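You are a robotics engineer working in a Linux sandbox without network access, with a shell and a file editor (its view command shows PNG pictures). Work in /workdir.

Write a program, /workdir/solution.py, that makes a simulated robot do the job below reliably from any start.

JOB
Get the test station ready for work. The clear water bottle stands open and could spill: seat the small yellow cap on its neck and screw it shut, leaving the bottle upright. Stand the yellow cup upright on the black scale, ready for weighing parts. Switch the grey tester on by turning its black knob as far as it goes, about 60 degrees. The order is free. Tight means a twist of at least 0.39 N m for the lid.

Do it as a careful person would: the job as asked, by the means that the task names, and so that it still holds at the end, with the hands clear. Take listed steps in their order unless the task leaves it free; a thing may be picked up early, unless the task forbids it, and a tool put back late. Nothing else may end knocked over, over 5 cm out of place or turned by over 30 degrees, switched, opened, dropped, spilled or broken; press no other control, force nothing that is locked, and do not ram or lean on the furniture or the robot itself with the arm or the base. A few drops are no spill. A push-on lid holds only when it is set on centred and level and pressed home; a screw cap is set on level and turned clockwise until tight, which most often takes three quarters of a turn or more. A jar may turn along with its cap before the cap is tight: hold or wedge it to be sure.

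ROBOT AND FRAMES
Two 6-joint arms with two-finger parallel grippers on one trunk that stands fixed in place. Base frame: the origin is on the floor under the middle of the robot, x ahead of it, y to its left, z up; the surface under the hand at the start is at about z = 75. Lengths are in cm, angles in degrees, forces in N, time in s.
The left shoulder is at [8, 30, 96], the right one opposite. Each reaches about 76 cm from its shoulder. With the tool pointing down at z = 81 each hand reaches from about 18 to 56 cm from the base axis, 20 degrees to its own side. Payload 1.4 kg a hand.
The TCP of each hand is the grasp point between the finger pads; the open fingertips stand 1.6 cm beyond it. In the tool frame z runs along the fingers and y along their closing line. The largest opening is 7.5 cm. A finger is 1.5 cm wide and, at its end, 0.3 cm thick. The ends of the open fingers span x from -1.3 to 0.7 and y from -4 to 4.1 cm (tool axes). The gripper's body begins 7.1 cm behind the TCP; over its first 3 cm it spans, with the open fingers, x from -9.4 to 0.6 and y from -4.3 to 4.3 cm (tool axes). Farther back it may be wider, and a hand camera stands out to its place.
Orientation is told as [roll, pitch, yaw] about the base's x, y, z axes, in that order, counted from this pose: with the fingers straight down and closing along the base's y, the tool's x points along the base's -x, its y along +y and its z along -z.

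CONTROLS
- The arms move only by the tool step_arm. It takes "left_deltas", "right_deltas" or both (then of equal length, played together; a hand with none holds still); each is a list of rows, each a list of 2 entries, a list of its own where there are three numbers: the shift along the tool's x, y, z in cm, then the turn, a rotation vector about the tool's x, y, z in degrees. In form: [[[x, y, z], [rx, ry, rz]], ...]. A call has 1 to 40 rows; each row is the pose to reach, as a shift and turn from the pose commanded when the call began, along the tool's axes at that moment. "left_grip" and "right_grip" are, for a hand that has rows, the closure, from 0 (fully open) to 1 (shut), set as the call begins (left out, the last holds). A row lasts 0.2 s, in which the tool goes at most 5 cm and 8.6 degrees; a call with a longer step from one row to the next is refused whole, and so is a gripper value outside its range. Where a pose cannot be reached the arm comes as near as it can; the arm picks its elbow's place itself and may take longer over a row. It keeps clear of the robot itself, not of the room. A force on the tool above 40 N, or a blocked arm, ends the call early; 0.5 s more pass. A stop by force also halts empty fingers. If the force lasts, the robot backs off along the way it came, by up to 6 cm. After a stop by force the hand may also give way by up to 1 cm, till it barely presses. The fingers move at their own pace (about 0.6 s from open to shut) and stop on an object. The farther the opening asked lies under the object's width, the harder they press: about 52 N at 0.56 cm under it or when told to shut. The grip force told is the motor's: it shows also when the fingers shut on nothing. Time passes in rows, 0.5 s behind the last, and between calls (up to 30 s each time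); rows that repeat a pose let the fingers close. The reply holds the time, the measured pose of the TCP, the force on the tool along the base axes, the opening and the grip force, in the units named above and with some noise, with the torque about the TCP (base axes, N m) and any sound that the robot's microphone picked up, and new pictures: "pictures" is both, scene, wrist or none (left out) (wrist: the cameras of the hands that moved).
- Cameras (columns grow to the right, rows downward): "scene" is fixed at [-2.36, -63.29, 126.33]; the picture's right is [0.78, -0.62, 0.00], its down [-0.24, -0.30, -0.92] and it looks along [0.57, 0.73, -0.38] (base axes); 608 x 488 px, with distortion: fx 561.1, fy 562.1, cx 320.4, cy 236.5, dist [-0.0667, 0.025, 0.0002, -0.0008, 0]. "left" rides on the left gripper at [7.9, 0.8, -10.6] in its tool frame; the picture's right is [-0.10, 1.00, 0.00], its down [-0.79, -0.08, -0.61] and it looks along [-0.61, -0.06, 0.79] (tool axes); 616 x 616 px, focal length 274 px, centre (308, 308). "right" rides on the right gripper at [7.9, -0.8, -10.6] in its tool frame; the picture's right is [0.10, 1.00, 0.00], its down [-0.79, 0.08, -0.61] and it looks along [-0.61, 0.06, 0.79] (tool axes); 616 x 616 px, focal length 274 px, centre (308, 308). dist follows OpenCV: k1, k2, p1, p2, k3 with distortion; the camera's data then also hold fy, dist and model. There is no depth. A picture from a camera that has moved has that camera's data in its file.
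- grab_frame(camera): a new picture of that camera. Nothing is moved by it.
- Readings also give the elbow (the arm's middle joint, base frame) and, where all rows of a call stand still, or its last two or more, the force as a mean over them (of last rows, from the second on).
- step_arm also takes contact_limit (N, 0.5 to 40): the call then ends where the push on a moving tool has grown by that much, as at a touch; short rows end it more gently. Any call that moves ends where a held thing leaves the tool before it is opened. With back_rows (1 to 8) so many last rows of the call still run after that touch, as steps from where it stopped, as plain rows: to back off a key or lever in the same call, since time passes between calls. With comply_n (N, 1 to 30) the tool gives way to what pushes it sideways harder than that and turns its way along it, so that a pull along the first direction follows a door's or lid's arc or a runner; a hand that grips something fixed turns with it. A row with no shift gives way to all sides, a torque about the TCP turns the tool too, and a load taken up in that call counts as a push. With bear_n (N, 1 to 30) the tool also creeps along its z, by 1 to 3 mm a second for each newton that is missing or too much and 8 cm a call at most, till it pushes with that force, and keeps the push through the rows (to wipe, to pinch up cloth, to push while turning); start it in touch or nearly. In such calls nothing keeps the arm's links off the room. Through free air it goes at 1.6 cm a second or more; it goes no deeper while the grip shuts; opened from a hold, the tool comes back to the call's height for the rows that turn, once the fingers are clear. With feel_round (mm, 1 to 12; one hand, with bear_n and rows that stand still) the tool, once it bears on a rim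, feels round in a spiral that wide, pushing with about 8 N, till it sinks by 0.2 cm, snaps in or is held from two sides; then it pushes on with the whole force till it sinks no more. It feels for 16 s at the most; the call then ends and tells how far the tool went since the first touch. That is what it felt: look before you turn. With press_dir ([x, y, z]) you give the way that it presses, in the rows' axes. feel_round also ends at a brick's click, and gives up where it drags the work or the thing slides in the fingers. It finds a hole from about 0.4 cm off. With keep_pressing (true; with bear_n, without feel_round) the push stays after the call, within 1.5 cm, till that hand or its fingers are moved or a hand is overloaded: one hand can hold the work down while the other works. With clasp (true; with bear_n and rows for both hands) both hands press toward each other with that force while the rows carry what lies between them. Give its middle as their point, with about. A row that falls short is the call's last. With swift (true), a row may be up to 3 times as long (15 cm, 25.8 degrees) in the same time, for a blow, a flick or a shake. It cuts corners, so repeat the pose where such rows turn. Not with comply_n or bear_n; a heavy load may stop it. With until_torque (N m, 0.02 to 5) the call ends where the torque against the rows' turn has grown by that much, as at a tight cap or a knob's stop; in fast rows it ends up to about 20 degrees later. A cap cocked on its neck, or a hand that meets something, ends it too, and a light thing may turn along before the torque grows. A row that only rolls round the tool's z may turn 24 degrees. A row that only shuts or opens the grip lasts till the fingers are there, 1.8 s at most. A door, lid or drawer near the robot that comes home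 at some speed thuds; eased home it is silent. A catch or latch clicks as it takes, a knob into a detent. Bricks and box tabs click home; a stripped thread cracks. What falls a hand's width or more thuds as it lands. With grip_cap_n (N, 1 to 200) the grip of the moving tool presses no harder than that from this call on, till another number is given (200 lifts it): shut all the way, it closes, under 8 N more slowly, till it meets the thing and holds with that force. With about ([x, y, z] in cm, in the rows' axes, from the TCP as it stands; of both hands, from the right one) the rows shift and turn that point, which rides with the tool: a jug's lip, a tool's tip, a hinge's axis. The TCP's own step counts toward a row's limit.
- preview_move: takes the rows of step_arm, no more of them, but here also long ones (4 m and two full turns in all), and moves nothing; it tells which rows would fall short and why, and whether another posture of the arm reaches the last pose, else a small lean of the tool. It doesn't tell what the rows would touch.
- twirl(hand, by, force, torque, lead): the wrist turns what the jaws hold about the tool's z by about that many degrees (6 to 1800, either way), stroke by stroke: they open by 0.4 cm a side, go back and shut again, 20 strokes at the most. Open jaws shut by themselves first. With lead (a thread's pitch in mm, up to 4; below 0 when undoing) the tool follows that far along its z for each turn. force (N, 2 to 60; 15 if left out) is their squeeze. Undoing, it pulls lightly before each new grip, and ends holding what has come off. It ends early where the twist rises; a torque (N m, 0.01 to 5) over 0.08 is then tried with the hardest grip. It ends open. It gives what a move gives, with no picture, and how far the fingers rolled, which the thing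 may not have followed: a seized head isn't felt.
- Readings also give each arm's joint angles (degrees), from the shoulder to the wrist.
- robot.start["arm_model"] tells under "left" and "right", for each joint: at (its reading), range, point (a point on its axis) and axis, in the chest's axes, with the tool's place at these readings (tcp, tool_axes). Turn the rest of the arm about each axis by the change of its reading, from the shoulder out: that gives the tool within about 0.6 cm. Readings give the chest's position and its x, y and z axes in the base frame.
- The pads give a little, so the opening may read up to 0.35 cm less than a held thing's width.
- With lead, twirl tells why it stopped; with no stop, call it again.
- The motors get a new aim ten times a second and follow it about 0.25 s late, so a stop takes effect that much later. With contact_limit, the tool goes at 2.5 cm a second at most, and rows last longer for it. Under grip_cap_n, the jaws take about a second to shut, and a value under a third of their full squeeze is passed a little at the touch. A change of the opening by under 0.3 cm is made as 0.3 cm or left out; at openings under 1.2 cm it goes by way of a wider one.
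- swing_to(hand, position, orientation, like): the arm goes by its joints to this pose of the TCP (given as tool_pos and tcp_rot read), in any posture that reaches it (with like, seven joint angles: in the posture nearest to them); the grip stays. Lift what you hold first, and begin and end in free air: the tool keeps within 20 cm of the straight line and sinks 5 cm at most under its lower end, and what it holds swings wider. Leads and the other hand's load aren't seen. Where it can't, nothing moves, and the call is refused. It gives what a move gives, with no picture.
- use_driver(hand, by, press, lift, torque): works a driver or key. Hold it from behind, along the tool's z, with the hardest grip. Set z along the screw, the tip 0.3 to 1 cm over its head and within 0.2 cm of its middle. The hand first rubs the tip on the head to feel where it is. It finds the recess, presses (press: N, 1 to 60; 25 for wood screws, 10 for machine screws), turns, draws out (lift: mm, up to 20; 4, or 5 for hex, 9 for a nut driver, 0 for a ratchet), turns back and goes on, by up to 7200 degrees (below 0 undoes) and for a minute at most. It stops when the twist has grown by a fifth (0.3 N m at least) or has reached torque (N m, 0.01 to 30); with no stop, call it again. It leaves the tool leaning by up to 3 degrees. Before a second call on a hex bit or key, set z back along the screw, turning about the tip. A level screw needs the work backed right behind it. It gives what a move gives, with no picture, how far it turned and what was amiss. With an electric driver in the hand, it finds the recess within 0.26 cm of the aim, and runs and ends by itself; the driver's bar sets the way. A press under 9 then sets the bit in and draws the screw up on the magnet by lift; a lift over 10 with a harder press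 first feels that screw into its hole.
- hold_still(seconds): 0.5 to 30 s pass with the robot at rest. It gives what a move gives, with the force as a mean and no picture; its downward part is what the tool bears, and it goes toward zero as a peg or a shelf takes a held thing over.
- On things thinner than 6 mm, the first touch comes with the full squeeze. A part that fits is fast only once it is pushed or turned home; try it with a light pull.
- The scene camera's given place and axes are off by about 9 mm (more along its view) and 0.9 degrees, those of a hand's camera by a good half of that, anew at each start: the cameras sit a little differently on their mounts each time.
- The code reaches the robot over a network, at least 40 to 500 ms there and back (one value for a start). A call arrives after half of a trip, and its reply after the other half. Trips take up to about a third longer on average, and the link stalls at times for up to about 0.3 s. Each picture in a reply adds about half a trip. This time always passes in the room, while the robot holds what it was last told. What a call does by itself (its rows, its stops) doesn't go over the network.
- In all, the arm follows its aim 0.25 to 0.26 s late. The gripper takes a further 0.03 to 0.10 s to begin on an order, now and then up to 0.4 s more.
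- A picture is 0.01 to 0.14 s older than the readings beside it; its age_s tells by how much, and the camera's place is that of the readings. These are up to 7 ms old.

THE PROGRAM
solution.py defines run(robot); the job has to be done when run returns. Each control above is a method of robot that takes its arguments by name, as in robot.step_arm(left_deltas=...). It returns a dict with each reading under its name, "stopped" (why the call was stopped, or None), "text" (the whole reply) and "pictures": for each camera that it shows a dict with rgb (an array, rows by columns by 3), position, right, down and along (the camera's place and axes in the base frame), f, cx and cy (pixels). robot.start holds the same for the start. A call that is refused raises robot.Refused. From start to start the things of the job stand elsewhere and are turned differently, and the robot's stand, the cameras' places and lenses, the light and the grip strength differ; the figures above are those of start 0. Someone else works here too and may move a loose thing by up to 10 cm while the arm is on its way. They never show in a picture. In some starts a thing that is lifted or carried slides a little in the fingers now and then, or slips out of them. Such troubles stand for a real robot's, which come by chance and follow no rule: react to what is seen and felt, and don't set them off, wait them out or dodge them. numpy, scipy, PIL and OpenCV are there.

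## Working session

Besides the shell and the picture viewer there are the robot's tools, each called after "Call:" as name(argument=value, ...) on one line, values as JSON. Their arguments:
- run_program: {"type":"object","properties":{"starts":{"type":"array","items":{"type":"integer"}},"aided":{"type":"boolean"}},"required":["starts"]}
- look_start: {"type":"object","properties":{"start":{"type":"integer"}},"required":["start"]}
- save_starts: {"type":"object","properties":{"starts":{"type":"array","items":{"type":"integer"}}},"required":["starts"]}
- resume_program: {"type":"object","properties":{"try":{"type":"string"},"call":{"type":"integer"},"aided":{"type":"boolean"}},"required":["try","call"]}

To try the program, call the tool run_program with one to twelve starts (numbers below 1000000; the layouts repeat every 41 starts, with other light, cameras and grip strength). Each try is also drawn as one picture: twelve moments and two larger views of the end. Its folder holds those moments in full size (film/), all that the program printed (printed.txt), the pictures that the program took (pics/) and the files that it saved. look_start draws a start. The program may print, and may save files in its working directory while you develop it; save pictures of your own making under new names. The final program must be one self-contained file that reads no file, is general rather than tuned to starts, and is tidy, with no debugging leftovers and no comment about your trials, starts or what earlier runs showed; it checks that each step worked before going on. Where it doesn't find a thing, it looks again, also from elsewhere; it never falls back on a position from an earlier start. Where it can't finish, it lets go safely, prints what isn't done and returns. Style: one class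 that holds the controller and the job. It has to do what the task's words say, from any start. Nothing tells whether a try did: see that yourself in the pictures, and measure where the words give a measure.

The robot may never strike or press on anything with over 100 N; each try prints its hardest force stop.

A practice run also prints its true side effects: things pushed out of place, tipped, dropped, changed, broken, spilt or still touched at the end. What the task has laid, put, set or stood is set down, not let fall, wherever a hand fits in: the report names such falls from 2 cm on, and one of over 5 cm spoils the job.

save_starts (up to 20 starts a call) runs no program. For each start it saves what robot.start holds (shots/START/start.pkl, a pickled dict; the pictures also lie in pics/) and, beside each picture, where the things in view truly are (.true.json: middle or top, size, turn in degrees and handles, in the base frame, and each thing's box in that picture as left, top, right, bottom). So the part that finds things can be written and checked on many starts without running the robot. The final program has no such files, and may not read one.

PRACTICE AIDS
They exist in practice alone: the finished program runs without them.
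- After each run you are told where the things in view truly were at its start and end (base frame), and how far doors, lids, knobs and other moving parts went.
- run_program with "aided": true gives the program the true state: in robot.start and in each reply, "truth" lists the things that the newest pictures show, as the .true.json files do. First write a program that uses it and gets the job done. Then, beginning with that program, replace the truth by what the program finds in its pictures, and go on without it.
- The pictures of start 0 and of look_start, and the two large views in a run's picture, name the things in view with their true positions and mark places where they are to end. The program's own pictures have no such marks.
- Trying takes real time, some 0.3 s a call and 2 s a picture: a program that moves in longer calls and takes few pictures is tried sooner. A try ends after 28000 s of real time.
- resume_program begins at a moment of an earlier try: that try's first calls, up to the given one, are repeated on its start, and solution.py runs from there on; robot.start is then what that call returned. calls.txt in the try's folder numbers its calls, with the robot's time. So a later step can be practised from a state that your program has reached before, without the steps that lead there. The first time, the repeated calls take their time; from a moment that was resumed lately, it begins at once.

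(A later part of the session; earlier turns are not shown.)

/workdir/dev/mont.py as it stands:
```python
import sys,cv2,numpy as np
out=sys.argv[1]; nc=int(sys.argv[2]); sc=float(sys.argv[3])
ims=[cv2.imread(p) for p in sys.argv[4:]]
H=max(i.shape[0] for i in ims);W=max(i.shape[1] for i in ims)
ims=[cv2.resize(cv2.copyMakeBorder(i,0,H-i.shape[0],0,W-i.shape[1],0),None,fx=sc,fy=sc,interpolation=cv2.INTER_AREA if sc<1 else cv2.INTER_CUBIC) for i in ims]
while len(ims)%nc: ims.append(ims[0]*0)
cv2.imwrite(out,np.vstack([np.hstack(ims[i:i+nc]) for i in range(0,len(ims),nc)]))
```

View /workdir/pics/m1.png

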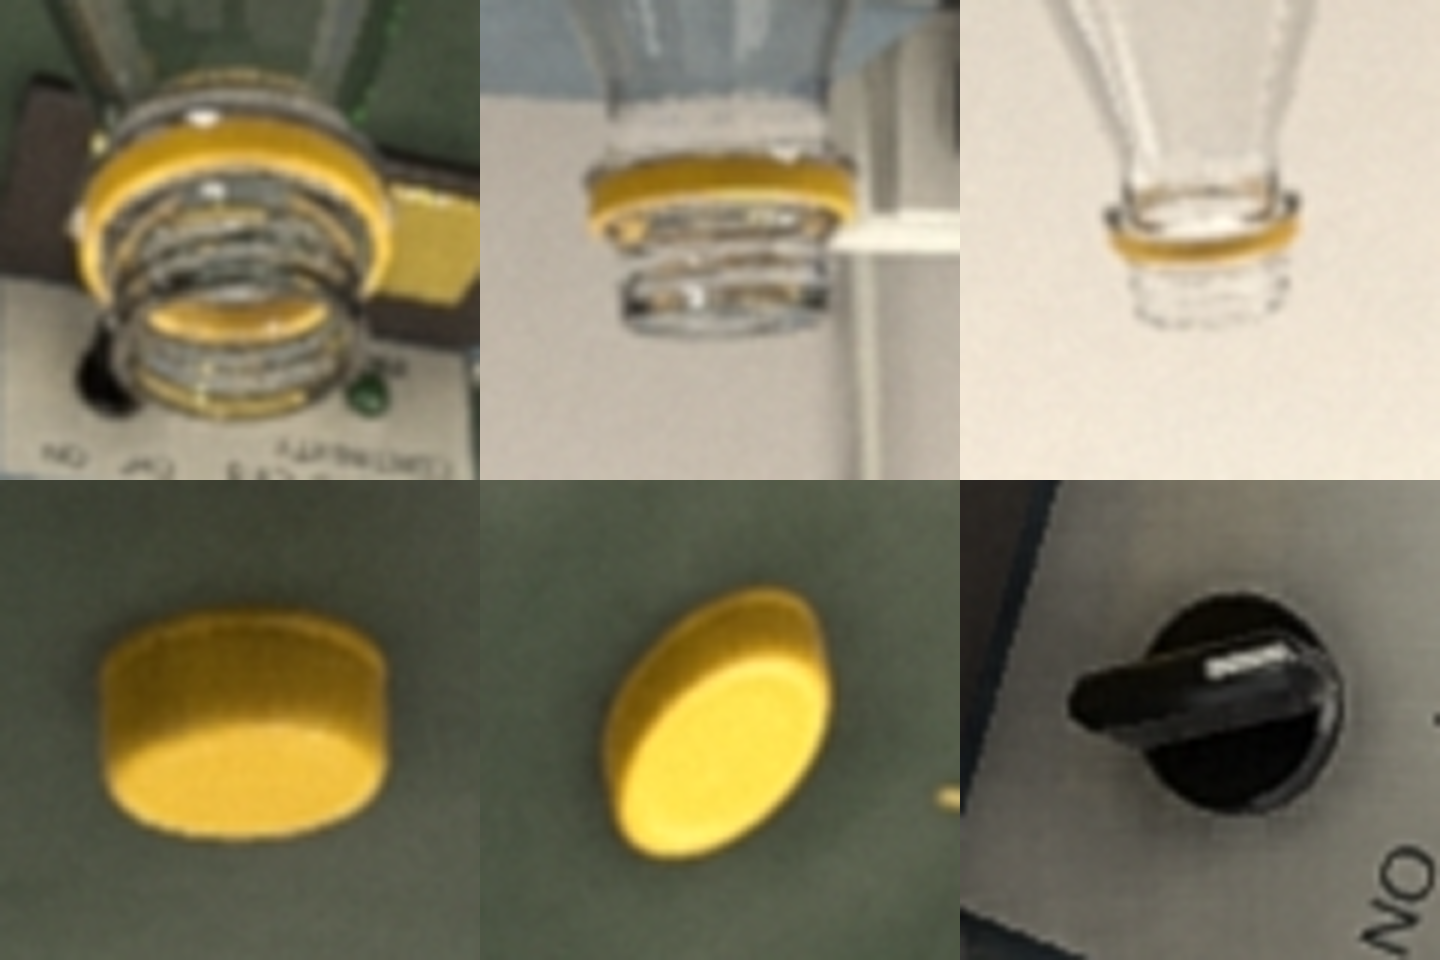

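```bash
mkdir -p /workdir/src; cd /workdir; cat > src/a_geom.py <<'E'
"""Caps the water bottle, stands the cup on the scale and switches the tester on."""
import itertools

import cv2
import numpy as np
from scipy.ndimage import map_coordinates
from scipy.spatial.transform import Rotation

# Lengths are in cm, angles in degrees, forces in N.
SIDE = {"left": 1, "right": -1}
OTHER = {"left": "right", "right": "left"}
TABLE = 75.0
UP = np.array([0.0, 0.0, 1.0])

# An arm's joints in the order: base yaw, shoulder, elbow, wrist pitch, wrist yaw, roll.
UPPER_ARM, FOREARM, WRIST_LINK = 26.4, np.array([24.5, 0.0, 6.0]), 7.4
TCP_FROM_WRIST = np.array([4.4, 0.0, 16.63])
JOINT_LOW = np.array([-140.0, -80.0, 27.0, -85.0, -85.0, -114.0])
JOINT_HIGH = np.array([140.0, 112.0, 165.0, 85.0, 85.0, 114.0])
DEAD_BAND = np.array([0.12, 0.6, 0.6, 0.3, 0.33, 0.27])
TOOL_DOWN = np.diag([-1.0, 1.0, -1.0])
TOOL_ON_WRIST = np.array([[0.0, 0.0, 1.0], [0.0, 1.0, 0.0], [-1.0, 0.0, 0.0]])

# Spheres that fill the hand, as tool x, y, z and radius; a finger's y counts from its pad.
FINGER = np.array(
    [(x, r, z, r) for z, r, xs in (
        (1.25, 0.35, (0.3, -0.6)), (0.1, 0.4, (0.3, -0.8, -1.9)), (-1.5, 0.55, (0.15, -1.8, -3.6)),
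        (-3.2, 0.9, (-0.2, -2.7, -5.2)), (-5.3, 1.3, (-0.6, -3.0, -5.5, -8.1))) for x in xs])
HAND_BODY = np.array(
    [(x, y, -8.2, 1.7) for x in (-1.0, -4.4, -7.8) for y in (-2.8, 0.0, 2.8)]
    + [(-4.4, 0.0, z, 3.2) for z in (-11.5, -15.0, -18.0)]
    + [(8.0, 0.8, -10.9, 1.6), (5.0, 0.5, -12.0, 1.1), (2.0, 0.2, -12.5, 1.1)])


def norm(v, **options):
    return np.linalg.norm(v, axis=-1, **options)


def unit(v):
    return v / (norm(v, keepdims=True) + 1e-12)


def wrap(angle):
    return (angle + 180.0) % 360.0 - 180.0


def bearing(v):
    return np.degrees(np.arctan2(v[..., 1], v[..., 0]))


def about(axis, angle):
    """Rotation matrices about the x, y or z axis (0, 1, 2) for any array of angles."""
    angle = np.radians(angle)
    i, j = (axis + 1) % 3, (axis + 2) % 3
    out = np.zeros(np.shape(angle) + (3, 3))
    out[..., axis, axis] = 1.0
    out[..., i, i] = out[..., j, j] = np.cos(angle)
    out[..., j, i] = np.sin(angle)
    out[..., i, j] = -np.sin(angle)
    return out


def rotation(vector):
    return Rotation.from_rotvec(np.array(vector, float), degrees=True).as_matrix()


def rotvec(matrix):
    return Rotation.from_matrix(matrix).as_rotvec(degrees=True)


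def flip(matrix):
    return np.swapaxes(matrix, -1, -2)


def facing(heading, pitch, roll=0.0):
    """The tool leaning by pitch from straight down toward heading, rolled about its own z."""
    return about(2, heading) @ about(1, -np.asarray(pitch, float)) @ TOOL_DOWN @ about(2, roll)


def arm_base(hand):
    return np.array([6.0, 30.0 * SIDE[hand], 96.0])


def forward(hand, q):
    """The TCP, the tool's axes and the points of the arm for any array of joint angles."""
    frame = about(2, q[..., 0])
    shoulder = arm_base(hand) + 2.0 * frame[..., 0]
    frame = frame @ about(1, q[..., 1])
    elbow = shoulder + UPPER_ARM * frame[..., 2]
    frame = frame @ about(1, q[..., 2] - 90.0)
    knuckle = elbow + frame @ FOREARM
    frame = frame @ about(1, q[..., 3])
    wrist = knuckle + WRIST_LINK * frame[..., 0]
    axes = frame @ about(2, q[..., 4]) @ about(0, q[..., 5]) @ TOOL_ON_WRIST
    return wrist + axes @ TCP_FROM_WRIST, axes, (shoulder, elbow, knuckle, wrist, wrist + 4.5 * frame[..., 2])


def inverse(hand, tcp, axes):
    """Joint angles for any array of poses; beyond the arm's length the elbow comes out too straight."""
    wrist = tcp - axes @ TCP_FROM_WRIST - arm_base(hand)
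    yaw = bearing(wrist)
    local = about(2, -yaw) @ axes @ TOOL_ON_WRIST.T
    dip = np.arctan2(-local[..., 2, 0], local[..., 0, 0])
    out = norm(wrist[..., :2]) - 2.0 - WRIST_LINK * np.cos(dip)
    rise = wrist[..., 2] + WRIST_LINK * np.sin(dip)
    fore = norm(FOREARM)
    cos_bend = np.clip((out ** 2 + rise ** 2 - UPPER_ARM ** 2 - fore ** 2) / (2 * UPPER_ARM * fore), -1, 1)
    bend = np.arccos(cos_bend)
    shoulder = np.degrees(np.arctan2(out, rise) - np.arctan2(fore * np.sin(bend), UPPER_ARM + fore * cos_bend))
    elbow = np.degrees(bend + np.arctan2(FOREARM[2], FOREARM[0]))
    return np.stack([yaw, shoulder, elbow, wrap(np.degrees(dip) - shoulder - elbow + 90.0),
                     np.degrees(np.arcsin(np.clip(local[..., 1, 0], -1, 1))),
                     np.degrees(np.arctan2(-local[..., 1, 2], local[..., 1, 1]))], -1)


def box_distance(points, origin, heading, low, high):
    local = (points - origin) @ about(2, heading)
    beyond = np.maximum(np.array(low) - local, local - np.array(high))
    return norm(np.maximum(beyond, 0)) + np.minimum(beyond.max(-1), 0)


def post_distance(points, foot, radius, height):
    beyond = np.stack([norm(points[..., :2] - foot[:2]) - radius, points[..., 2] - foot[2] - height], -1)
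    return norm(np.maximum(beyond, 0)) + np.minimum(beyond.max(-1), 0)

E
cat > dev/exb.py <<'E'
import sys,pickle
sys.path.insert(0,'/workdir/src')
from a_geom import *
np.set_printoptions(precision=2,suppress=True,linewidth=220)
def say(*a):
    with open('log.txt','a') as f: print(*a,file=f)
CAL={2:{'right':(0.64,0.17,0.84,-4.85,-1.5,2.0,-2.04,-0.27,0.94),'left':(0.45,2.79,-2.68,-5.21,1.25,-2.51,-3.62,-0.6,1.62)}}
class X:
    def __init__(s,robot,cal):
        s.r=robot; s.now=robot.start; s.log=[]; s.cal={h:np.array(cal[h]) for h in SIDE}
        s.aim={h:s.reading(h) for h in SIDE}; s.tr={}; s.keep('start',robot.start)
    def reading(s,h): return np.array(s.now[h+'_tool_pos']),Rotation.from_euler('xyz',s.now[h+'_tcp_rot'],degrees=True).as_matrix()@TOOL_DOWN
    def q(s,h): return inverse(h,*s.reading(h))
    def fk(s,h,q): p,R,_=forward(h,q+s.cal[h][:6]); return p+s.cal[h][6:],R
    def ik(s,h,p,R): return inverse(h,np.array(p,float)-s.cal[h][6:],R)-s.cal[h][:6]
    def pose(s,h): return s.fk(h,s.q(h))
    def keep(s,tag,r):
        if 'time_s' in r: s.now=r
        s.log.append((tag,{k:v for k,v in s.now.items() if k!='pictures'},r.get('pictures'),r.get('truth'),dict(s.aim)))
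        if r.get('pictures'):
            for t in r.get('truth') or []: s.tr[t['name']]=t
        return r
    def save(s): pickle.dump(s.log,open('log.pkl','wb'))
    def show(s,h,tag,r):
        p,R=s.pose(h);pm,Rm=s.reading(h)
        say(f"{r['time_s']:.1f}",tag,h[0],p,'lag',pm-s.aim[h][0],rotvec(Rm@s.aim[h][1].T),'F',r[h+'_ft_force'],'T',r[h+'_torque'],'gap',r[h+'_finger_gap'],r[h+'_gripper_force'],r['stopped'] or '')
        extra=[l for l in r['text'].split('\n') if not l.startswith(('left_','right_','chest','time_s','left joints','right joints'))]
        if extra: say('    ',extra)
        if r.get('pictures') and r.get('truth'):
            for t in r['truth']:
                if t['name'] in('lid','water bottle','plastic cup','tester power knob'): say('      ',t['name'],t.get('centre'),t.get('yaw'),t.get('tilt'),t.get('now',''))
    def play(s,h,Q,tag,grip=None,pic=None,**kw):
        Q=np.array(Q)
        if not (np.all(Q>JOINT_LOW-8) and np.all(Q<JOINT_HIGH+4)): say('LIMIT',tag,Q.min(0),Q.max(0)); raise RuntimeError(tag)
        P,R,_=forward(h,Q); p0,R0=s.aim[h]
        rows=[[(R0.T@(p-p0)).tolist(),rotvec(R0.T@r).tolist()] for p,r in zip(P,R)]
        if grip is not None: kw[h+'_grip']=grip
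        if pic: kw['pictures']=pic
        r=s.r.step_arm(**{h+'_deltas':rows},**kw); s.aim[h]=(P[-1],R[-1]); s.keep(tag,r); s.show(h,tag,r)
        if r['stopped'] or 'bear_n' in kw: s.aim[h]=s.reading(h)
        return r
    def lagged(s,h,Q):
        qm=s.q(h);lag=inverse(h,*s.aim[h])-qm;out=[];prev=qm
        for q in Q:
            d=q-prev;sg=np.sign(d)*(abs(d)>.03);prev=q
            lag=np.where(sg==0,lag,sg*np.clip(sg*lag,.85*DEAD_BAND,2.2*DEAD_BAND));out.append(q+lag)
        return np.array(out)
    def jgo(s,h,p,R,tag='jgo',**kw):
        q0=s.q(h);q1=s.ik(h,p,R);n=2
        while True:
            t=np.linspace(0,1,n+1)[:,None];Q=q0+(q1-q0)*(t*t*(3-2*t));P,RR,_=forward(h,Q)
            if norm(np.diff(P,axis=0)).max()<4 and norm(rotvec(flip(RR[:-1])@RR[1:])).max()<7: break
            n+=1
        return s.play(h,s.lagged(h,Q[1:]),tag,**kw)
    def line(s,h,p,R=None,tag='line',step=1.,**kw):
        p0,R0=s.pose(h);R=R0 if R is None else R;v=rotvec(R@R0.T);p=np.array(p,float)
        n=int(max(2,np.ceil(norm(p-p0)/step),np.ceil(norm(v)/step/3)));t=np.linspace(0,1,n+1)[1:,None]
        return s.play(h,s.lagged(h,s.ik(h,p0+t*(p-p0),rotation(t*v)@R0)),tag,**kw)
    def settle(s,h,p,R,tol=.06,n=5):
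        for i in range(n):
            p0,R0=s.pose(h)
            if norm(p-p0)<tol and norm(rotvec(R@R0.T))<.3: break
            s.line(h,p,R,'settle')
    def grip(s,h,g,n=1,**kw):
        return s.play(h,[inverse(h,*s.aim[h])]*n,'grip',grip=g,**kw)
    def shot(s,cam,h=None):
        r=s.keep('shot',s.r.grab_frame(camera=cam))
        for t in r.get('truth') or []:
            if t['name'] in('lid','water bottle','plastic cup','tester power knob'): say('      ',t['name'],t.get('centre'),t.get('yaw'),t.get('tilt'),t.get('now',''))
        return r
E
cat > solution.py <<'E'
import sys; sys.path.insert(0,'/workdir/dev')
from exb import *
def run(robot):
    x=X(robot,CAL[2]); L='left'; R='right'
    try:
        x.line(L,[40,30,99],facing(0,0),step=3); x.line(R,[40,-30,99],facing(0,0),step=3)
        b=np.array([50.5,8.8,86.]); H=facing(50,85)
        x.jgo(R,[42,-20,102],facing(20,50))
        x.jgo(R,b-7*H[:,2]+[0,0,8],H); x.line(R,b-6*H[:,2],H); x.settle(R,b-6*H[:,2],H); x.shot(R)
        x.line(R,b-3*H[:,2],H); x.settle(R,b-3*H[:,2],H); x.shot(R)
        x.line(R,b,H,step=.7); x.settle(R,b,H)
        x.grip(R,1,grip_cap_n=20,pic='wrist')
        c=np.array([62.9,20.5,75.]); G=facing(-10,42)
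        tip=G@[.1,0,1.1]
        x.jgo(L,[50,27,95],facing(-5,35))
        x.jgo(L,c+[0,0,5]-tip,G,grip=.3); x.settle(L,c+[0,0,5]-tip,G); x.shot(L)
        x.line(L,c+[0,0,2]-tip,G); x.settle(L,c+[0,0,2]-tip,G); x.shot(L)
        x.line(L,c+[0,0,.8]-tip,G,step=.3); x.settle(L,c+[0,0,.8]-tip,G); x.shot(L)
        x.grip(L,1,grip_cap_n=25,pic='wrist')
        x.line(L,c+[0,0,4]-tip,G,pic='wrist')
    finally: x.save()
E
```

```text
(no output)
```

Call:
run_program(starts=[2], aided=true)

```text
start 2: the program crashed; ended at 0 s after 0 calls; force stops 0; side effects: none; picture: runs/009_start2/film.png
truly, at the start (base frame, cm): plastic cup middle [30.3, -9.5, 80.0], turned -174.0 degrees; bench scale pan top [62.8, -23.2, 76.8], turned -135.0 degrees; tester power knob middle [74.2, -6.6, 79.0], turned to 0.0 degrees (shut 0.0, open 60.0); water bottle middle [50.5, 8.8, 85.6], turned -18.0 degrees; batch card middle [33.9, -32.5, 75.1], turned -131.0 degrees; rubber stamp middle [43.8, -39.6, 78.9], turned -125.0 degrees; test switch lever middle [42.5, -21.2, 75.3], turned to -0.0 degrees (shut 0.0, open 16.0); marker pen middle [49.5, -32.5, 75.9], turned -50.0 degrees; test switch middle [43.5, -20.2, 75.3], turned -135.0 degrees; bench scale tare button middle [51.5, -19.7, 76.9], slid to -0.0 (shut 0.0, open 0.2); sponge middle [38.2, -49.5, 76.6]; ink pad middle [25.3, -42.6, 75.8], turned -135.0 degrees; bench scale middle [61.5, -21.9, 75.9], turned -135.0 degrees; switch wire middle [54.2, -10.7, 75.1]; switch wire middle [52.9, -9.4, 75.1]; lid middle [62.9, 20.5, 75.6], turned -135.0 degrees
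truly, at the end (base frame, cm): plastic cup middle [30.3, -9.5, 80.0], turned -174.0 degrees; bench scale pan top [62.8, -23.2, 76.8], turned -135.0 degrees; tester power knob middle [74.2, -6.6, 79.0], turned to 0.0 degrees (shut 0.0, open 60.0); water bottle middle [50.5, 8.8, 85.6], turned -18.0 degrees; batch card middle [33.9, -32.5, 75.1], turned -131.0 degrees; rubber stamp middle [43.8, -39.6, 78.9], turned -125.0 degrees; test switch lever middle [42.5, -21.2, 75.3], turned to -0.0 degrees (shut 0.0, open 16.0); marker pen middle [49.5, -32.5, 75.9], turned -50.0 degrees; test switch middle [43.5, -20.2, 75.3], turned -135.0 degrees; bench scale tare button middle [51.5, -19.7, 76.9], slid to -0.0 (shut 0.0, open 0.2); sponge middle [38.2, -49.5, 76.6]; ink pad middle [25.3, -42.6, 75.8], turned -135.0 degrees; bench scale middle [61.5, -21.9, 75.9], turned -135.0 degrees; switch wire middle [54.2, -10.7, 75.1]; switch wire middle [52.9, -9.4, 75.1]; lid middle [62.9, 20.5, 75.6], turned -135.0 degrees
truly, parts that move: tester power knob turns from 0 (shut) to 60 (open) degrees: 0 at the start, 0 to 0 on the way, 0 at the end; test switch lever turns from 0 (shut) to 16 (open) degrees: -0 at the start, -0 to -0 on the way, -0 at the end; bench scale tare button slides from 0 (shut) to 2 (open) mm: -0 at the start, -0 to -0 on the way, -0 at the end
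Traceback (most recent call last):
  File "solution.py", line 6, in run
    x.line(L,[40,30,99],facing(0,0),step=3); x.line(R,[40,-30,99],facing(0,0),step=3)
    ~~~~~~^^^^^^^^^^^^^^^^^^^^^^^^^^^^^^^^^
  File "/workdir/dev/exb.py", line 58, in line
    return s.play(h,s.lagged(h,s.ik(h,p0+t*(p-p0),rotation(t*v)@R0)),tag,**kw)
           ~~~~~~^^^^^^^^^^^^^^^^^^^^^^^^^^^^^^^^^^^^^^^^^^^^^^^^^^^^^^^^^^^^^
  File "/workdir/dev/exb.py", line 34, in play
    if not (np.all(Q>JOINT_LOW-8) and np.all(Q<JOINT_HIGH+4)): say('LIMIT',tag,Q.min(0),Q.max(0)); raise RuntimeError(tag)
                                                                                                   ^^^^^^^^^^^^^^^^^^^^^^^
RuntimeError: line
```

```bash
cd /workdir; cat runs/009_start2/log.txt; sed -i 's/x.line(L,\[40,30,99\],facing(0,0),step=3); x.line(R,\[40,-30,99\],facing(0,0),step=3)/x.line(L,[41,30,99],facing(0,22),step=3); x.line(R,[41,-30,99],facing(0,22),step=3)/' solution.py; python - <<'E'
import sys; sys.path.insert(0,'/workdir/dev')
from exb import *
x=X.__new__(X); x.cal={h:np.array(CAL[2][h]) for h in SIDE}
b=np.array([50.5,8.8,86.]); H=facing(50,85)
for p in (b-7*H[:,2]+[0,0,8],b-6*H[:,2],b): print(x.ik('right',p,H))
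print(x.ik('right',[42,-20,102],facing(20,50)))
for pit in (35,42,50): print(pit,x.ik('left',[62.9,20.5,76.5],facing(-10,pit)))
for pit in (25,35,42,50):
  for hd in (20,0,-20,-40,-60,-80,-100): print(pit,hd,x.ik('left',[50.5,8.8,97],facing(hd,pit)))
E
```

```text
LIMIT line [-0.05 27.57 62.57 68.1  -1.53  1.26] [ 0.47 32.55 85.78 90.23 -0.85  3.56]
[ 33.33  27.79 124.33 -53.08  17.46  -3.43]
[ 33.74  44.68 121.86 -67.51  17.06  -3.4 ]
[ 35.79  52.24 105.07 -58.33  15.02  -3.21]
[ 12.83  -7.2  115.2   26.03   6.5   -6.21]
35 [-8.64 68.05 53.08 28.98 -2.29  3.99]
42 [-8.58 62.15 68.62 12.35 -2.5   3.9 ]
50 [-8.5  58.79 80.97 -4.64 -2.74  3.76]
25 20 [-26.    55.94  25.24  85.84  16.31 -40.23]
25 0 [-25.01  47.16  42.42  72.54   8.87 -19.99]
25 -20 [-23.82  44.86  46.81  68.47   0.17  -0.55]
25 -40 [-22.61  46.01  44.61  70.54  -8.69  18.77]
25 -60 [-21.53  51.6   33.81  79.75 -16.65  38.7 ]
25 -80 [-20.75  60.65  16.44  94.77 -22.65  59.7 ]
25 -100 [-20.35  61.48  16.44 102.6  -25.85  81.62]
35 20 [-28.46  40.17  56.85  62.97  23.98 -39.79]
35 0 [-26.48  33.94  68.27  50.71  13.33 -19.29]
35 -20 [-24.03  31.72  72.3   46.13   0.8   -0.42]
35 -40 [-21.52  32.86  70.24  48.48 -11.98  18.2 ]
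35 -60 [-19.35  37.66  61.49  58.13 -23.4   38.06]
35 -80 [-17.85  48.46  41.32  77.46 -31.86  60.19]
35 -100 [-17.16  62.03  16.44 101.95 -35.98  84.34]
42 20 [-30.21  34.45  69.05  51.41  29.46 -38.77]
42 0 [-27.55  27.9   80.86  37.63  16.5  -18.31]
42 -20 [-24.19  25.51  85.1   32.55   1.25  -0.27]
42 -40 [-20.72  26.74  82.93  35.15 -14.3   17.43]
42 -60 [-17.79  31.83  73.8   45.96 -28.22  36.92]
42 -80 [-15.83  42.58  54.15  67.27 -38.45  59.96]
42 -100 [-15.02  62.79  16.44 101.76 -43.09  86.37]
50 20 [-32.17  29.67  80.54  38.45  35.72 -36.66]
50 0 [-28.78  22.76  92.96  23.01  20.07 -16.6 ]
50 -20 [-24.37  20.2   97.44  17.52   1.75  -0.01]
50 -40 [-19.8   21.52  95.14  20.32 -16.93  16.13]
50 -60 [-16.01  26.92  85.52  32.27 -33.69  34.74]
50 -80 [-13.6   38.11  65.12  56.77 -46.03  58.88]
50 -100 [-12.72  64.03  16.44 101.92 -51.2   88.98]
```

Call:
run_program(starts=[2], aided=true)

```text
start 2: the program ran to its end; ended at 51 s after 44 calls; force stops 0; side effects: water bottle is still touched; water bottle/cap is still touched; picture: runs/010_start2/film.png
truly, at the start (base frame, cm): plastic cup middle [30.3, -9.5, 80.0], turned -174.0 degrees; bench scale pan top [62.8, -23.2, 76.8], turned -135.0 degrees; tester power knob middle [74.2, -6.6, 79.0], turned to 0.0 degrees (shut 0.0, open 60.0); water bottle middle [50.5, 8.8, 85.6], turned -18.0 degrees; batch card middle [33.9, -32.5, 75.1], turned -131.0 degrees; rubber stamp middle [43.8, -39.6, 78.9], turned -125.0 degrees; test switch lever middle [42.5, -21.2, 75.3], turned to -0.0 degrees (shut 0.0, open 16.0); marker pen middle [49.5, -32.5, 75.9], turned -50.0 degrees; test switch middle [43.5, -20.2, 75.3], turned -135.0 degrees; bench scale tare button middle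 [51.5, -19.7, 76.9], slid to -0.0 (shut 0.0, open 0.2); sponge middle [38.2, -49.5, 76.6]; ink pad middle [25.3, -42.6, 75.8], turned -135.0 degrees; bench scale middle [61.5, -21.9, 75.9], turned -135.0 degrees; switch wire middle [54.2, -10.7, 75.1]; switch wire middle [52.9, -9.4, 75.1]; lid middle [62.9, 20.5, 75.6], turned -135.0 degrees
truly, at the end (base frame, cm): plastic cup middle [30.3, -9.5, 80.0], turned -174.0 degrees; bench scale pan top [62.8, -23.2, 76.8], turned -135.0 degrees; tester power knob middle [74.2, -6.6, 79.0], turned to 0.0 degrees (shut 0.0, open 60.0); water bottle middle [50.6, 9.0, 85.7], turned -31.0 degrees; lid middle [62.9, 20.5, 78.5], turned -135.0 degrees; thin wire end middle [66.8, 24.8, 75.1], turned -124.0 degrees; front wire end of the test switch middle [62.1, 1.2, 75.1], turned 50.0 degrees; plug block middle [78.1, 12.1, 75.7], turned -136.0 degrees; switch wire middle [74.9, 34.4, 75.1]; rear wire end of the test switch middle [64.7, -1.4, 75.1], turned 41.0 degrees; switch wire middle [52.9, -9.4, 75.1]; plug block middle [81.0, 9.9, 75.4], turned -131.0 degrees; black wire middle [83.8, 16.8, 75.3]; switch wire middle [54.2, -10.7, 75.1]; tenth switch lever middle [79.9, 35.9, 75.3], turned to -0.0 degrees (shut 0.0, open 16.0); red wire middle [85.2, 15.8, 75.3]
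truly, parts that move: tester power knob turns from 0 (shut) to 60 (open) degrees: 0 at the start, 0 to 0 on the way, 0 at the end; test switch lever turns from 0 (shut) to 16 (open) degrees: -0 at the start, -0 to -0 on the way, -0 at the end; bench scale tare button slides from 0 (shut) to 2 (open) mm: -0 at the start, -0 to -0 on the way, -0 at the end; tenth switch lever turns from 0 (shut) to 16 (open) degrees: -0 at the start, -0 to -0 on the way, -0 at the end
```

```bash
cd /workdir; d=$(ls -d runs/* | tail -1); echo $d; cut -c1-200 $d/log.txt; python dev/mont.py pics/m1.png 3 .75 $(ls $d/pics/*.png | tail -8)
```

```text
runs/010_start2
1.5 line l [41.01 29.9  98.98] lag [-0.3 -0.1 -0.6] [0.05 1.05 0.21] F [3.7, -0.7, 0.1] T [0.0, 0.07, 0.1] gap 7.52 0.0 
2.9 line r [ 41.03 -30.02  98.88] lag [-0.26 -0.02 -0.7 ] [-0.19  1.17 -0.19] F [3.8, 0.5, -1.2] T [-0.03, 0.04, 0.01] gap 7.52 0.1 
5.1 jgo r [ 41.94 -20.09 101.93] lag [ 0.1  -0.18 -0.1 ] [ 0.02  0.67 -0.58] F [3.2, 1.3, 1.0] T [0.0, 0.07, -0.08] gap 7.52 0.0 
8.0 jgo r [45.92  3.47 94.59] lag [ 0.32 -0.12  0.61] [ 0.07 -0.37 -0.48] F [-0.2, -1.1, 1.8] T [-0.04, 0.04, -0.02] gap 7.52 0.1 
10.4 line r [46.68  4.15 86.61] lag [-0.1  -0.3   0.15] [-0.25  0.5   0.03] F [-1.9, -2.7, 3.2] T [-0.01, 0.08, 0.02] gap 7.52 0.0 
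11.4 settle r [46.7   4.24 86.43] lag [-0.07 -0.22  0.14] [ 0.11  0.55 -0.13] F [0.3, -1.0, -0.3] T [-0.01, 0.07, 0.01] gap 7.52 0.1 
12.4 settle r [46.49  4.24 86.28] lag [ 0.17 -0.08 -0.31] [ 0.24  0.34 -0.24] F [1.3, 0.7, -2.0] T [0.01, -0.03, -0.02] gap 7.52 0.0 
13.5 settle r [46.64  4.25 86.4 ] lag [-0.29 -0.26 -0.94] [-0.58  1.13  0.26] F [-0.1, -0.8, -2.4] T [0.0, 0.02, 0.0] gap 7.52 0.1 
14.5 settle r [46.56  4.17 86.39] lag [-0.   -0.08 -0.59] [-0.73  0.46  0.26] F [3.1, 1.5, -3.7] T [-0.03, 0.01, 0.03] gap 7.52 0.1 
15.5 settle r [46.68  4.16 86.63] lag [-0.16 -0.2   0.01] [-0.6   0.   -0.26] F [-1.6, -1.7, 2.6] T [-0.03, 0.02, 0.01] gap 7.52 0.1 
       plastic cup [30.3, -9.5, 80.0] -174.0 0 
       tester power knob [74.2, -6.6, 79.0] None None 0.0
       water bottle [50.5, 8.8, 85.6] -18.0 0 
       lid [62.9, 20.5, 75.6] -135.0 0 
17.2 line r [48.49  6.55 86.55] lag [-0.18 -0.09  0.59] [ 0.58 -1.08  0.59] F [-2.0, -2.4, 0.4] T [0.11, -0.14, 0.07] gap 7.52 0.1 
18.2 settle r [48.65  6.63 86.44] lag [-0.22 -0.01  0.44] [ 0.77 -0.19  0.87] F [-3.3, -2.2, 1.3] T [0.04, -0.03, 0.01] gap 7.52 0.1 
19.2 settle r [48.46  6.53 86.17] lag [0.05 0.13 0.  ] [ 0.69 -0.02  0.27] F [2.4, 1.2, -2.2] T [0.04, -0.05, 0.05] gap 7.52 0.0 
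20.3 settle r [48.56  6.48 86.16] lag [-0.28 -0.14 -0.64] [-0.    0.89 -0.11] F [-3.0, -2.5, 0.4] T [0.06, -0.04, -0.07] gap 7.52 0.0 
21.3 settle r [48.6   6.56 86.28] lag [-0.32 -0.18 -0.88] [-0.45  1.33  0.26] F [-1.4, -1.0, -1.5] T [0.01, -0.02, 0.0] gap 7.52 0.1 
       plastic cup [30.3, -9.5, 80.0] -174.0 0 
       tester power knob [74.2, -6.6, 79.0] None None 0.0
       water bottle [50.4, 8.9, 85.6] -23.0 0 
       lid [62.9, 20.5, 75.6] -135.0 0 
23.1 line r [50.38  8.98 86.35] lag [-0.21  0.11  0.64] [ 0.82 -0.49  0.67] F [-3.6, -2.5, 2.6] T [0.04, -0.05, 0.02] gap 7.52 0.0 
24.1 settle r [50.53  8.95 86.26] lag [-0.27  0.35  0.79] [ 1.   -0.54  1.03] F [-3.2, -2.3, 1.7] T [0.08, -0.01, 0.01] gap 7.52 0.0 
25.1 settle r [50.46  8.9  85.98] lag [0.11 0.66 1.31] [ 1.59 -1.16  1.03] F [0.9, -0.3, 1.3] T [0.03, -0.01, 0.01] gap 7.52 0.0 
26.1 settle r [50.38  8.8  85.83] lag [-0.17  0.47 -0.01] [ 0.74 -0.21  0.86] F [3.1, 3.0, -3.9] T [-0.02, 0.1, -0.03] gap 7.52 0.0 
27.2 settle r [50.46  8.85 85.85] lag [-0.58  0.2  -0.87] [-0.33  0.63  0.98] F [-4.0, -1.8, -2.6] T [0.09, -0.15, -0.01] gap 7.52 0.0 
28.2 settle r [50.45  8.82 85.84] lag [-0.37  0.43 -0.72] [-0.08  0.99  0.98] F [1.6, 2.1, -3.1] T [0.0, -0.05, -0.03] gap 7.52 0.1 
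29.6 grip r [50.29  8.95 85.96] lag [-0.53  0.56 -0.6 ] [0.18 0.86 1.38] F [2.0, 2.7, 0.6] T [0.04, 0.16, -0.06] gap 6.16 16.9 
       plastic cup [30.3, -9.5, 80.0] -174.0 0 
       tester power knob [74.2, -6.6, 79.0] None None 0.0
       water bottle [50.7, 9.0, 85.7] -31.0 2 
       lid [62.9, 20.5, 75.6] -135.0 0 
31.1 jgo l [50.18 27.14 95.46] lag [-0.19  0.28  0.43] [-0.02  0.19  0.59] F [-3.1, 0.6, -0.1] T [0.0, 0.08, 0.0] gap 7.52 0.1 
33.3 jgo l [62.21 20.64 81.12] lag [-0.39  0.29  0.29] [-0.04  0.52  0.25] F [0.8, 0.6, 0.3] T [-0.04, 0.11, -0.02] gap 5.28 0.0 
34.3 settle l [62.28 20.47 80.95] lag [-0.03  0.2   0.51] [ 0.06 -0.47  0.61] F [-8.5, 1.0, 0.8] T [-0.06, -0.05, -0.01] gap 5.28 0.1 
35.4 settle l [62.38 20.62 80.86] lag [0.08 0.   0.5 ] [-0.12 -0.47  0.33] F [-6.6, 0.5, 1.1] T [-0.01, -0.05, 0.03] gap 5.28 0.1 
36.4 settle l [62.26 20.63 80.83] lag [ 0.05  0.   -0.3 ] [-0.32  0.27  0.08] F [4.1, -0.3, -0.2] T [-0.03, 0.02, -0.01] gap 5.28 0.0 
       plastic cup [30.3, -9.5, 80.0] -174.0 0 
       tester power knob [74.2, -6.6, 79.0] None None 0.0
       water bottle [50.6, 9.0, 85.7] -31.0 2 
       lid [62.9, 20.5, 75.6] -135.0 0 
37.8 line l [62.1  20.61 77.88] lag [ 0.22 -0.01  0.75] [-0.11 -0.51 -0.15] F [-2.7, 0.6, 1.2] T [0.01, 0.03, 0.0] gap 5.28 0.2 
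38.8 settle l [62.38 20.63 78.05] lag [-0.08  0.    0.47] [ 0.07 -0.23  0.25] F [-1.5, 0.4, 1.0] T [0.03, 0.07, 0.01] gap 5.28 0.0 
39.8 settle l [62.31 20.6  77.87] lag [ 0.09 -0.03  0.5 ] [ 0.03 -0.41  0.19] F [-11.0, 0.7, 2.0] T [0.06, -0.11, 0.02] gap 5.28 0.1 
40.8 settle l [62.29 20.6  77.9 ] lag [ 0.06 -0.04 -0.24] [0.12 0.31 0.13] F [1.0, -0.1, -0.1] T [0.03, -0.03, -0.01] gap 5.28 0.1 
       plastic cup [30.3, -9.5, 80.0] -174.0 0 
       tester power knob [74.2, -6.6, 79.0] None None 0.0
       water bottle [50.6, 9.0, 85.7] -31.0 2 
       lid [62.9, 20.5, 75.6] -135.0 0 
42.6 line l [61.98 20.71 76.58] lag [ 0.19 -0.01  0.78] [-0.04 -0.35  0.11] F [-1.3, 0.1, 1.7] T [0.0, 0.06, 0.02] gap 5.28 0.1 
43.6 settle l [62.36 20.58 76.76] lag [-0.15  0.02  0.39] [-0.17 -0.02 -0.05] F [-5.8, 0.6, 1.8] T [-0.04, 0.06, 0.01] gap 5.28 0.0 
44.7 settle l [62.36 20.54 76.81] lag [0.11 0.07 0.57] [ 0.02 -0.5   0.12] F [-11.5, 1.6, 3.2] T [0.01, -0.09, 0.03] gap 5.28 0.0 
45.7 settle l [62.35 20.73 76.82] lag [ 0.12  0.07 -0.12] [-0.26  0.05 -0.08] F [6.0, -0.5, -1.1] T [0.0, 0.02, 0.05] gap 5.28 0.2 
46.7 settle l [62.13 20.61 76.56] lag [ 0.48 -0.01  0.72] [-0.39 -1.19 -0.18] F [1.1, 0.8, 1.8] T [0.04, -0.01, 0.0] gap 5.28 0.1 
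47.7 settle l [62.17 20.58 76.66] lag [0.06 0.02 0.38] [-0.06 -0.42 -0.09] F [-3.1, 0.0, 0.5] T [-0.02, 0.0, -0.07] gap 5.28 0.0 
       plastic cup [30.3, -9.5, 80.0] -174.0 0 
       tester power knob [74.2, -6.6, 79.0] None None 0.0
       water bottle [50.6, 9.0, 85.7] -31.0 1 
       lid [62.9, 20.5, 75.6] -135.0 0 
49.8 grip l [62.28 20.77 76.72] lag [0.17 0.2  0.44] [-0.14 -0.4   0.15] F [-5.2, 1.4, 1.2] T [0.09, -0.13, 0.02] gap 3.04 25.5 
       plastic cup [30.3, -9.5, 80.0] -174.0 0 
       tester power knob [74.2, -6.6, 79.0] None None 0.0
       water bottle [50.6, 9.0, 85.7] -31.0 1 
       lid [63.0, 20.6, 75.7] -135.0 0 
51.3 line l [62.24 20.47 79.58] lag [-0.29  0.23 -1.06] [0.2  0.81 0.25] F [1.8, -1.0, -3.1] T [0.0, -0.1, 0.01] gap 3.04 25.6 
       plastic cup [30.3, -9.5, 80.0] -174.0 0 
       tester power knob [74.2, -6.6, 79.0] None None 0.0
       water bottle [50.6, 9.0, 85.7] -31.0 1 
       lid [62.9, 20.5, 78.5] -135.0 0 
```

View /workdir/pics/m1.png

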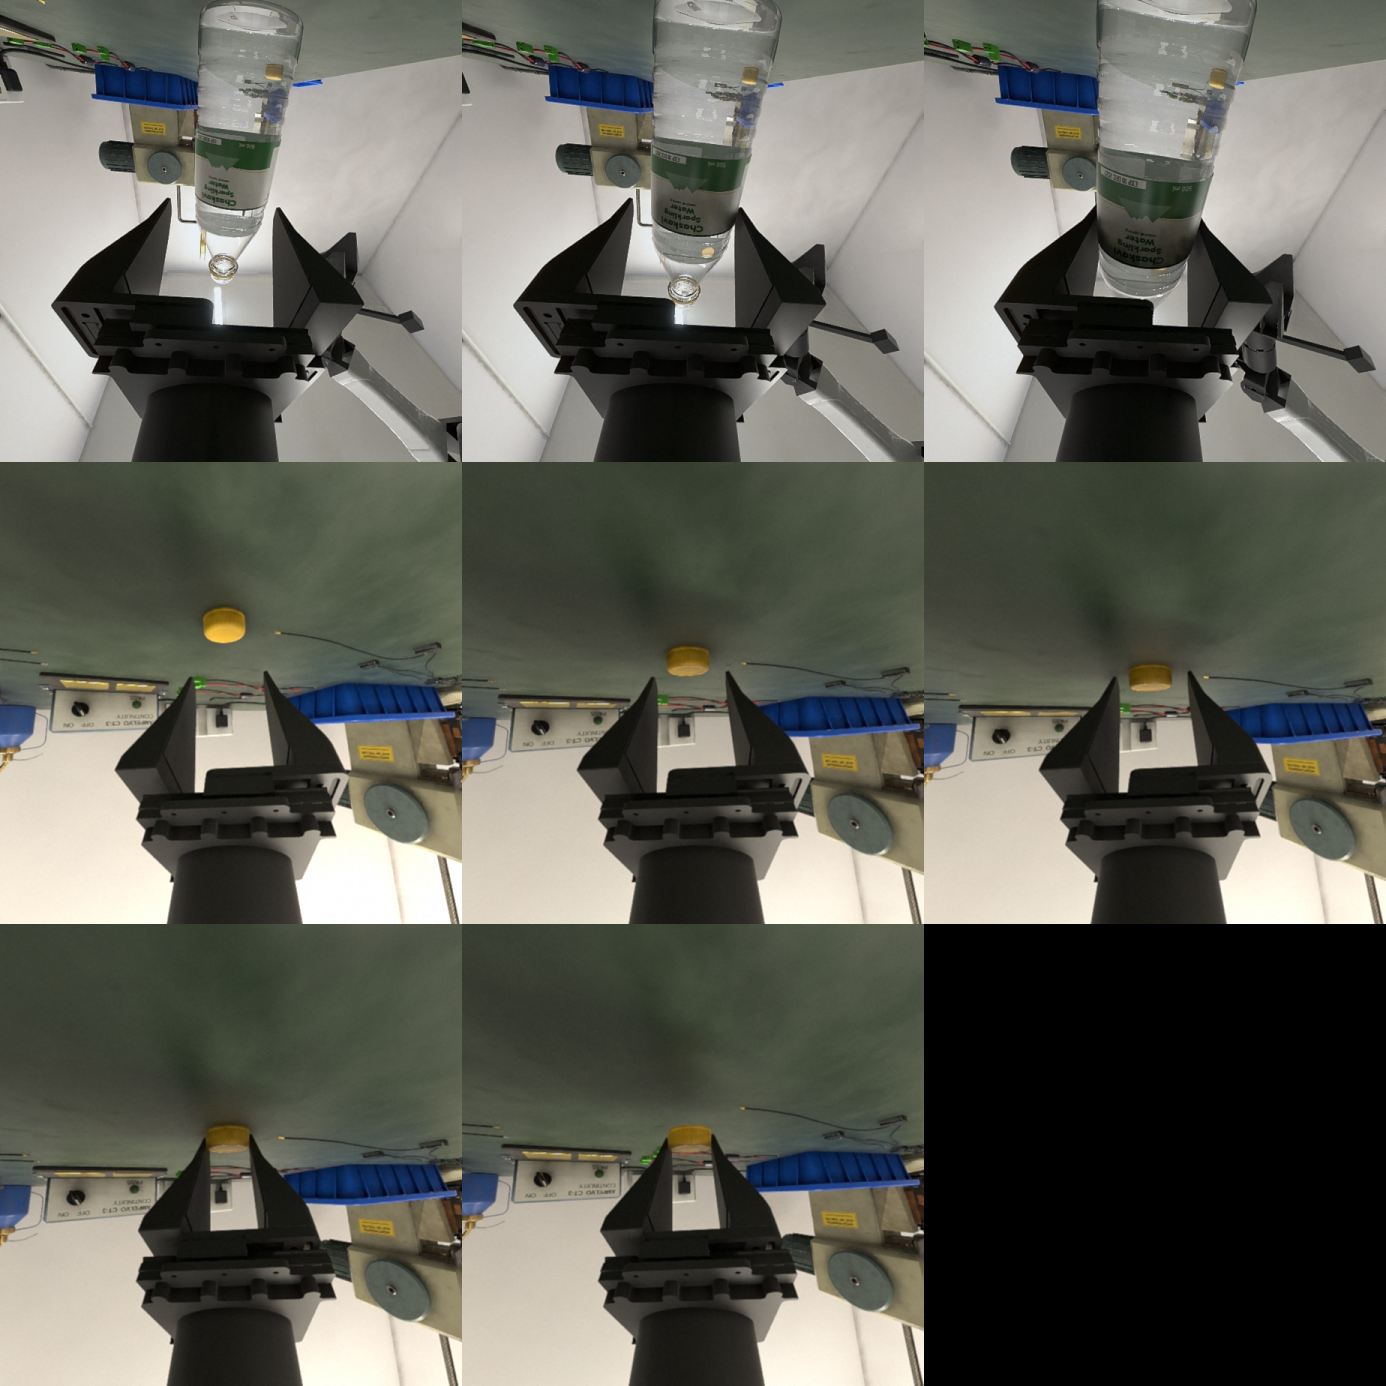

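```bash
cd /workdir; cat > solution.py <<'E'
import sys; sys.path.insert(0,'/workdir/dev')
from exb import *
def run(robot):
    x=X(robot,CAL[2]); L='left'; R='right'
    try:
        x.shot(L)
        p,G=x.pose(L); off=G.T@(np.array(x.tr['lid']['centre'])-p); say('off',off)
        x.line(L,p+[0,0,21],G,step=3)
        G=facing(5,42); n=np.array([50.7,9.1,96.3])
        x.jgo(L,n+[0,0,3]-G@off,G,pic='wrist')
        p,_=x.pose(L); off=G.T@(np.array(x.tr['lid']['centre'])-p); say('off',off)
        x.line(L,n+[0,0,1.2]-G@off,G,step=.5,pic='both')
    finally: x.save()
E
```

```text
(no output)
```

Call:
resume_program(try="010_start2", call=44, aided=true)

```text
start 2: the program ran to its end; ended at 57 s after 4 calls; force stops 0; side effects: water bottle is still touched; water bottle/cap is still touched; picture: runs/011_start2/film.png
truly, at the start (base frame, cm): plastic cup middle [30.3, -9.5, 80.0], turned -174.0 degrees; bench scale pan top [62.8, -23.2, 76.8], turned -135.0 degrees; tester power knob middle [74.2, -6.6, 79.0], turned to 0.0 degrees (shut 0.0, open 60.0); water bottle middle [50.5, 8.8, 85.6], turned -18.0 degrees; batch card middle [33.9, -32.5, 75.1], turned -131.0 degrees; rubber stamp middle [43.8, -39.6, 78.9], turned -125.0 degrees; test switch lever middle [42.5, -21.2, 75.3], turned to -0.0 degrees (shut 0.0, open 16.0); marker pen middle [49.5, -32.5, 75.9], turned -50.0 degrees; test switch middle [43.5, -20.2, 75.3], turned -135.0 degrees; bench scale tare button middle [51.5, -19.7, 76.9], slid to -0.0 (shut 0.0, open 0.2); sponge middle [38.2, -49.5, 76.6]; ink pad middle [25.3, -42.6, 75.8], turned -135.0 degrees; bench scale middle [61.5, -21.9, 75.9], turned -135.0 degrees; switch wire middle [54.2, -10.7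, 75.1]; switch wire middle [52.9, -9.4, 75.1]; lid middle [62.9, 20.5, 75.6], turned -135.0 degrees
truly, at the end (base frame, cm): plastic cup middle [30.3, -9.5, 80.0], turned -174.0 degrees; bench scale pan top [62.8, -23.2, 76.8], turned -135.0 degrees; tester power knob middle [74.2, -6.6, 79.0], turned to 0.0 degrees (shut 0.0, open 60.0); water bottle middle [50.5, 9.0, 85.7], turned -30.0 degrees; lid middle [51.9, 8.4, 98.9], turned -120.0 degrees; switch wire middle [52.9, -9.4, 75.1]; switch wire middle [54.2, -10.7, 75.1]; plug block middle [78.1, 12.1, 75.7], turned -136.0 degrees; bench scale tare button middle [51.5, -19.7, 76.9], slid to -0.0 (shut 0.0, open 0.2); plug block middle [81.0, 9.9, 75.4], turned -131.0 degrees; test switch middle [43.5, -20.2, 75.3], turned -135.0 degrees; bench scale middle [61.5, -21.9, 75.9], turned -135.0 degrees; plug block middle [83.6, 6.6, 75.4], turned -136.0 degrees; black wire middle [83.8, 16.8, 75.3]; switch wire middle [74.9, 34.4, 75.1]; red wire middle [85.2, 15.8, 75.3]
truly, parts that move: tester power knob turns from 0 (shut) to 60 (open) degrees: 0 at the start, 0 to 0 on the way, 0 at the end; test switch lever turns from 0 (shut) to 16 (open) degrees: -0 at the start, -0 to -0 on the way, -0 at the end; bench scale tare button slides from 0 (shut) to 2 (open) mm: -0 at the start, -0 to -0 on the way, -0 at the end; tenth switch lever turns from 0 (shut) to 16 (open) degrees: -0 at the start, -0 to -0 on the way, -0 at the end
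```

```bash
cd /workdir; d=$(ls -d runs/* | tail -1); echo $d; cut -c1-200 $d/log.txt | grep -v 'cup\|knob'; python dev/mont.py pics/m1.png 3 .8 $(ls $d/pics/*.png | tail -3)
```

```text
runs/011_start2
       water bottle [50.6, 9.0, 85.7] -31.0 1 
       lid [62.9, 20.5, 78.5] -135.0 0 
off [0.24 0.17 1.23]
53.6 line l [ 62.25  20.47 101.76] lag [0.   0.03 1.39] [-0.25 -1.44  0.06] F [0.6, 0.5, 1.6] T [0.02, -0.07, -0.04] gap 3.04 25.7 
55.6 jgo l [ 50.     8.82 101.43] lag [ 0.16 -0.15  1.19] [-1.07 -1.81 -0.64] F [-2.7, 2.4, -1.4] T [-0.1, -0.06, -0.07] gap 3.04 25.1 
       water bottle [50.5, 9.0, 85.7] -30.0 1 
       lid [49.1, 10.1, 98.7] -120.0 4 
off [2.41 1.35 1.5 ]
57.3 line l [ 51.48   7.88 100.5 ] lag [-0.1   0.06  1.17] [-0.44 -0.99 -0.36] F [-8.6, 6.4, -3.7] T [-0.03, -0.1, -0.04] gap 3.04 25.0 
       water bottle [50.5, 9.0, 85.7] -30.0 1 
       lid [51.9, 8.4, 98.9] -120.0 0 
```

View /workdir/pics/m1.png

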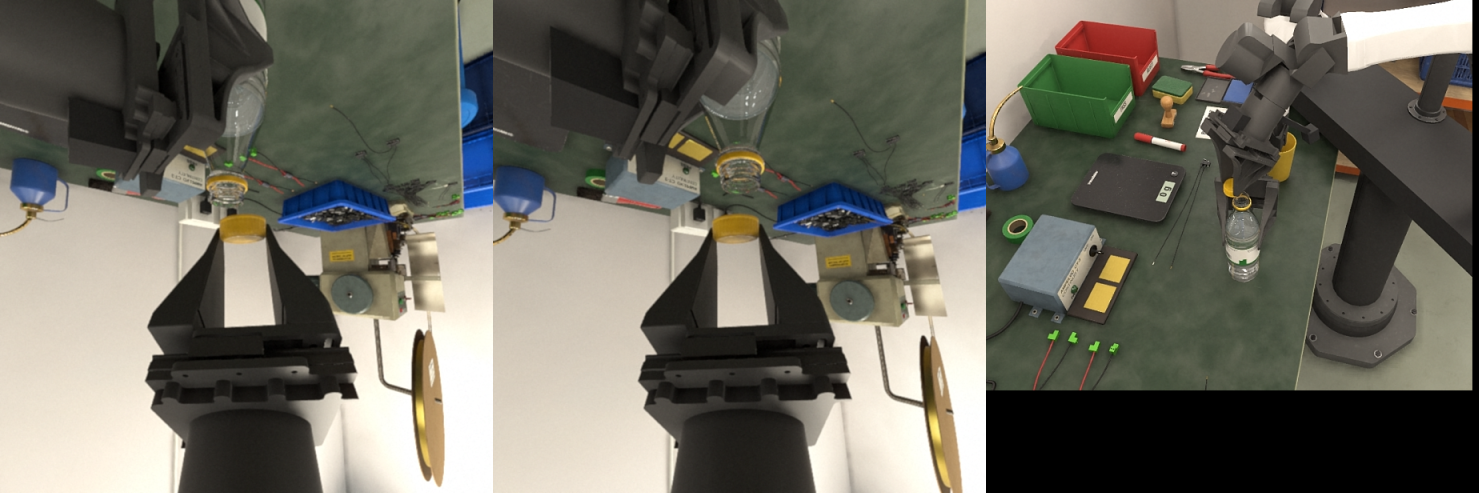

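```bash
cd /workdir; cat > solution.py <<'E'
import sys; sys.path.insert(0,'/workdir/dev')
from exb import *
import exb
def run(robot):
    x=X(robot,CAL[2]); L='left'; R='right'
    out=[]
    try:
        x.shot(L)
        p,G=x.pose(L); off=G.T@(np.array(x.tr['lid']['centre'])-p)
        def chk(tag):
            p,G=x.pose(L); t=x.tr['lid']; say('ERR',tag,np.array(t['centre'])-p-G@off,t['tilt'],t['yaw'],x.q(L),x.now['left_ft_force'])
        x.line(L,p+[0,0,21],G,step=3,pic='wrist'); chk('up')
        G=facing(5,42); n=np.array([50.7,9.1,96.3])
        x.jgo(L,n+[0,0,3]-G@off,G,pic='wrist'); chk('jgo')
        x.keep('w',robot.hold_still(seconds=1)); x.shot(L); chk('wait')
        c=n+[0,0,6]-G@off
        for d in ([0,0,0],[2,0,0],[0,0,0],[-2,0,0],[0,0,0],[0,2,0],[0,0,0],[0,-2,0],[0,0,0],[0,0,2],[0,0,0],[0,0,-2]):
            x.line(L,c+d,G,step=.7,pic='wrist'); chk(str(d))
    finally: x.save()
E
```

```text
(no output)
```

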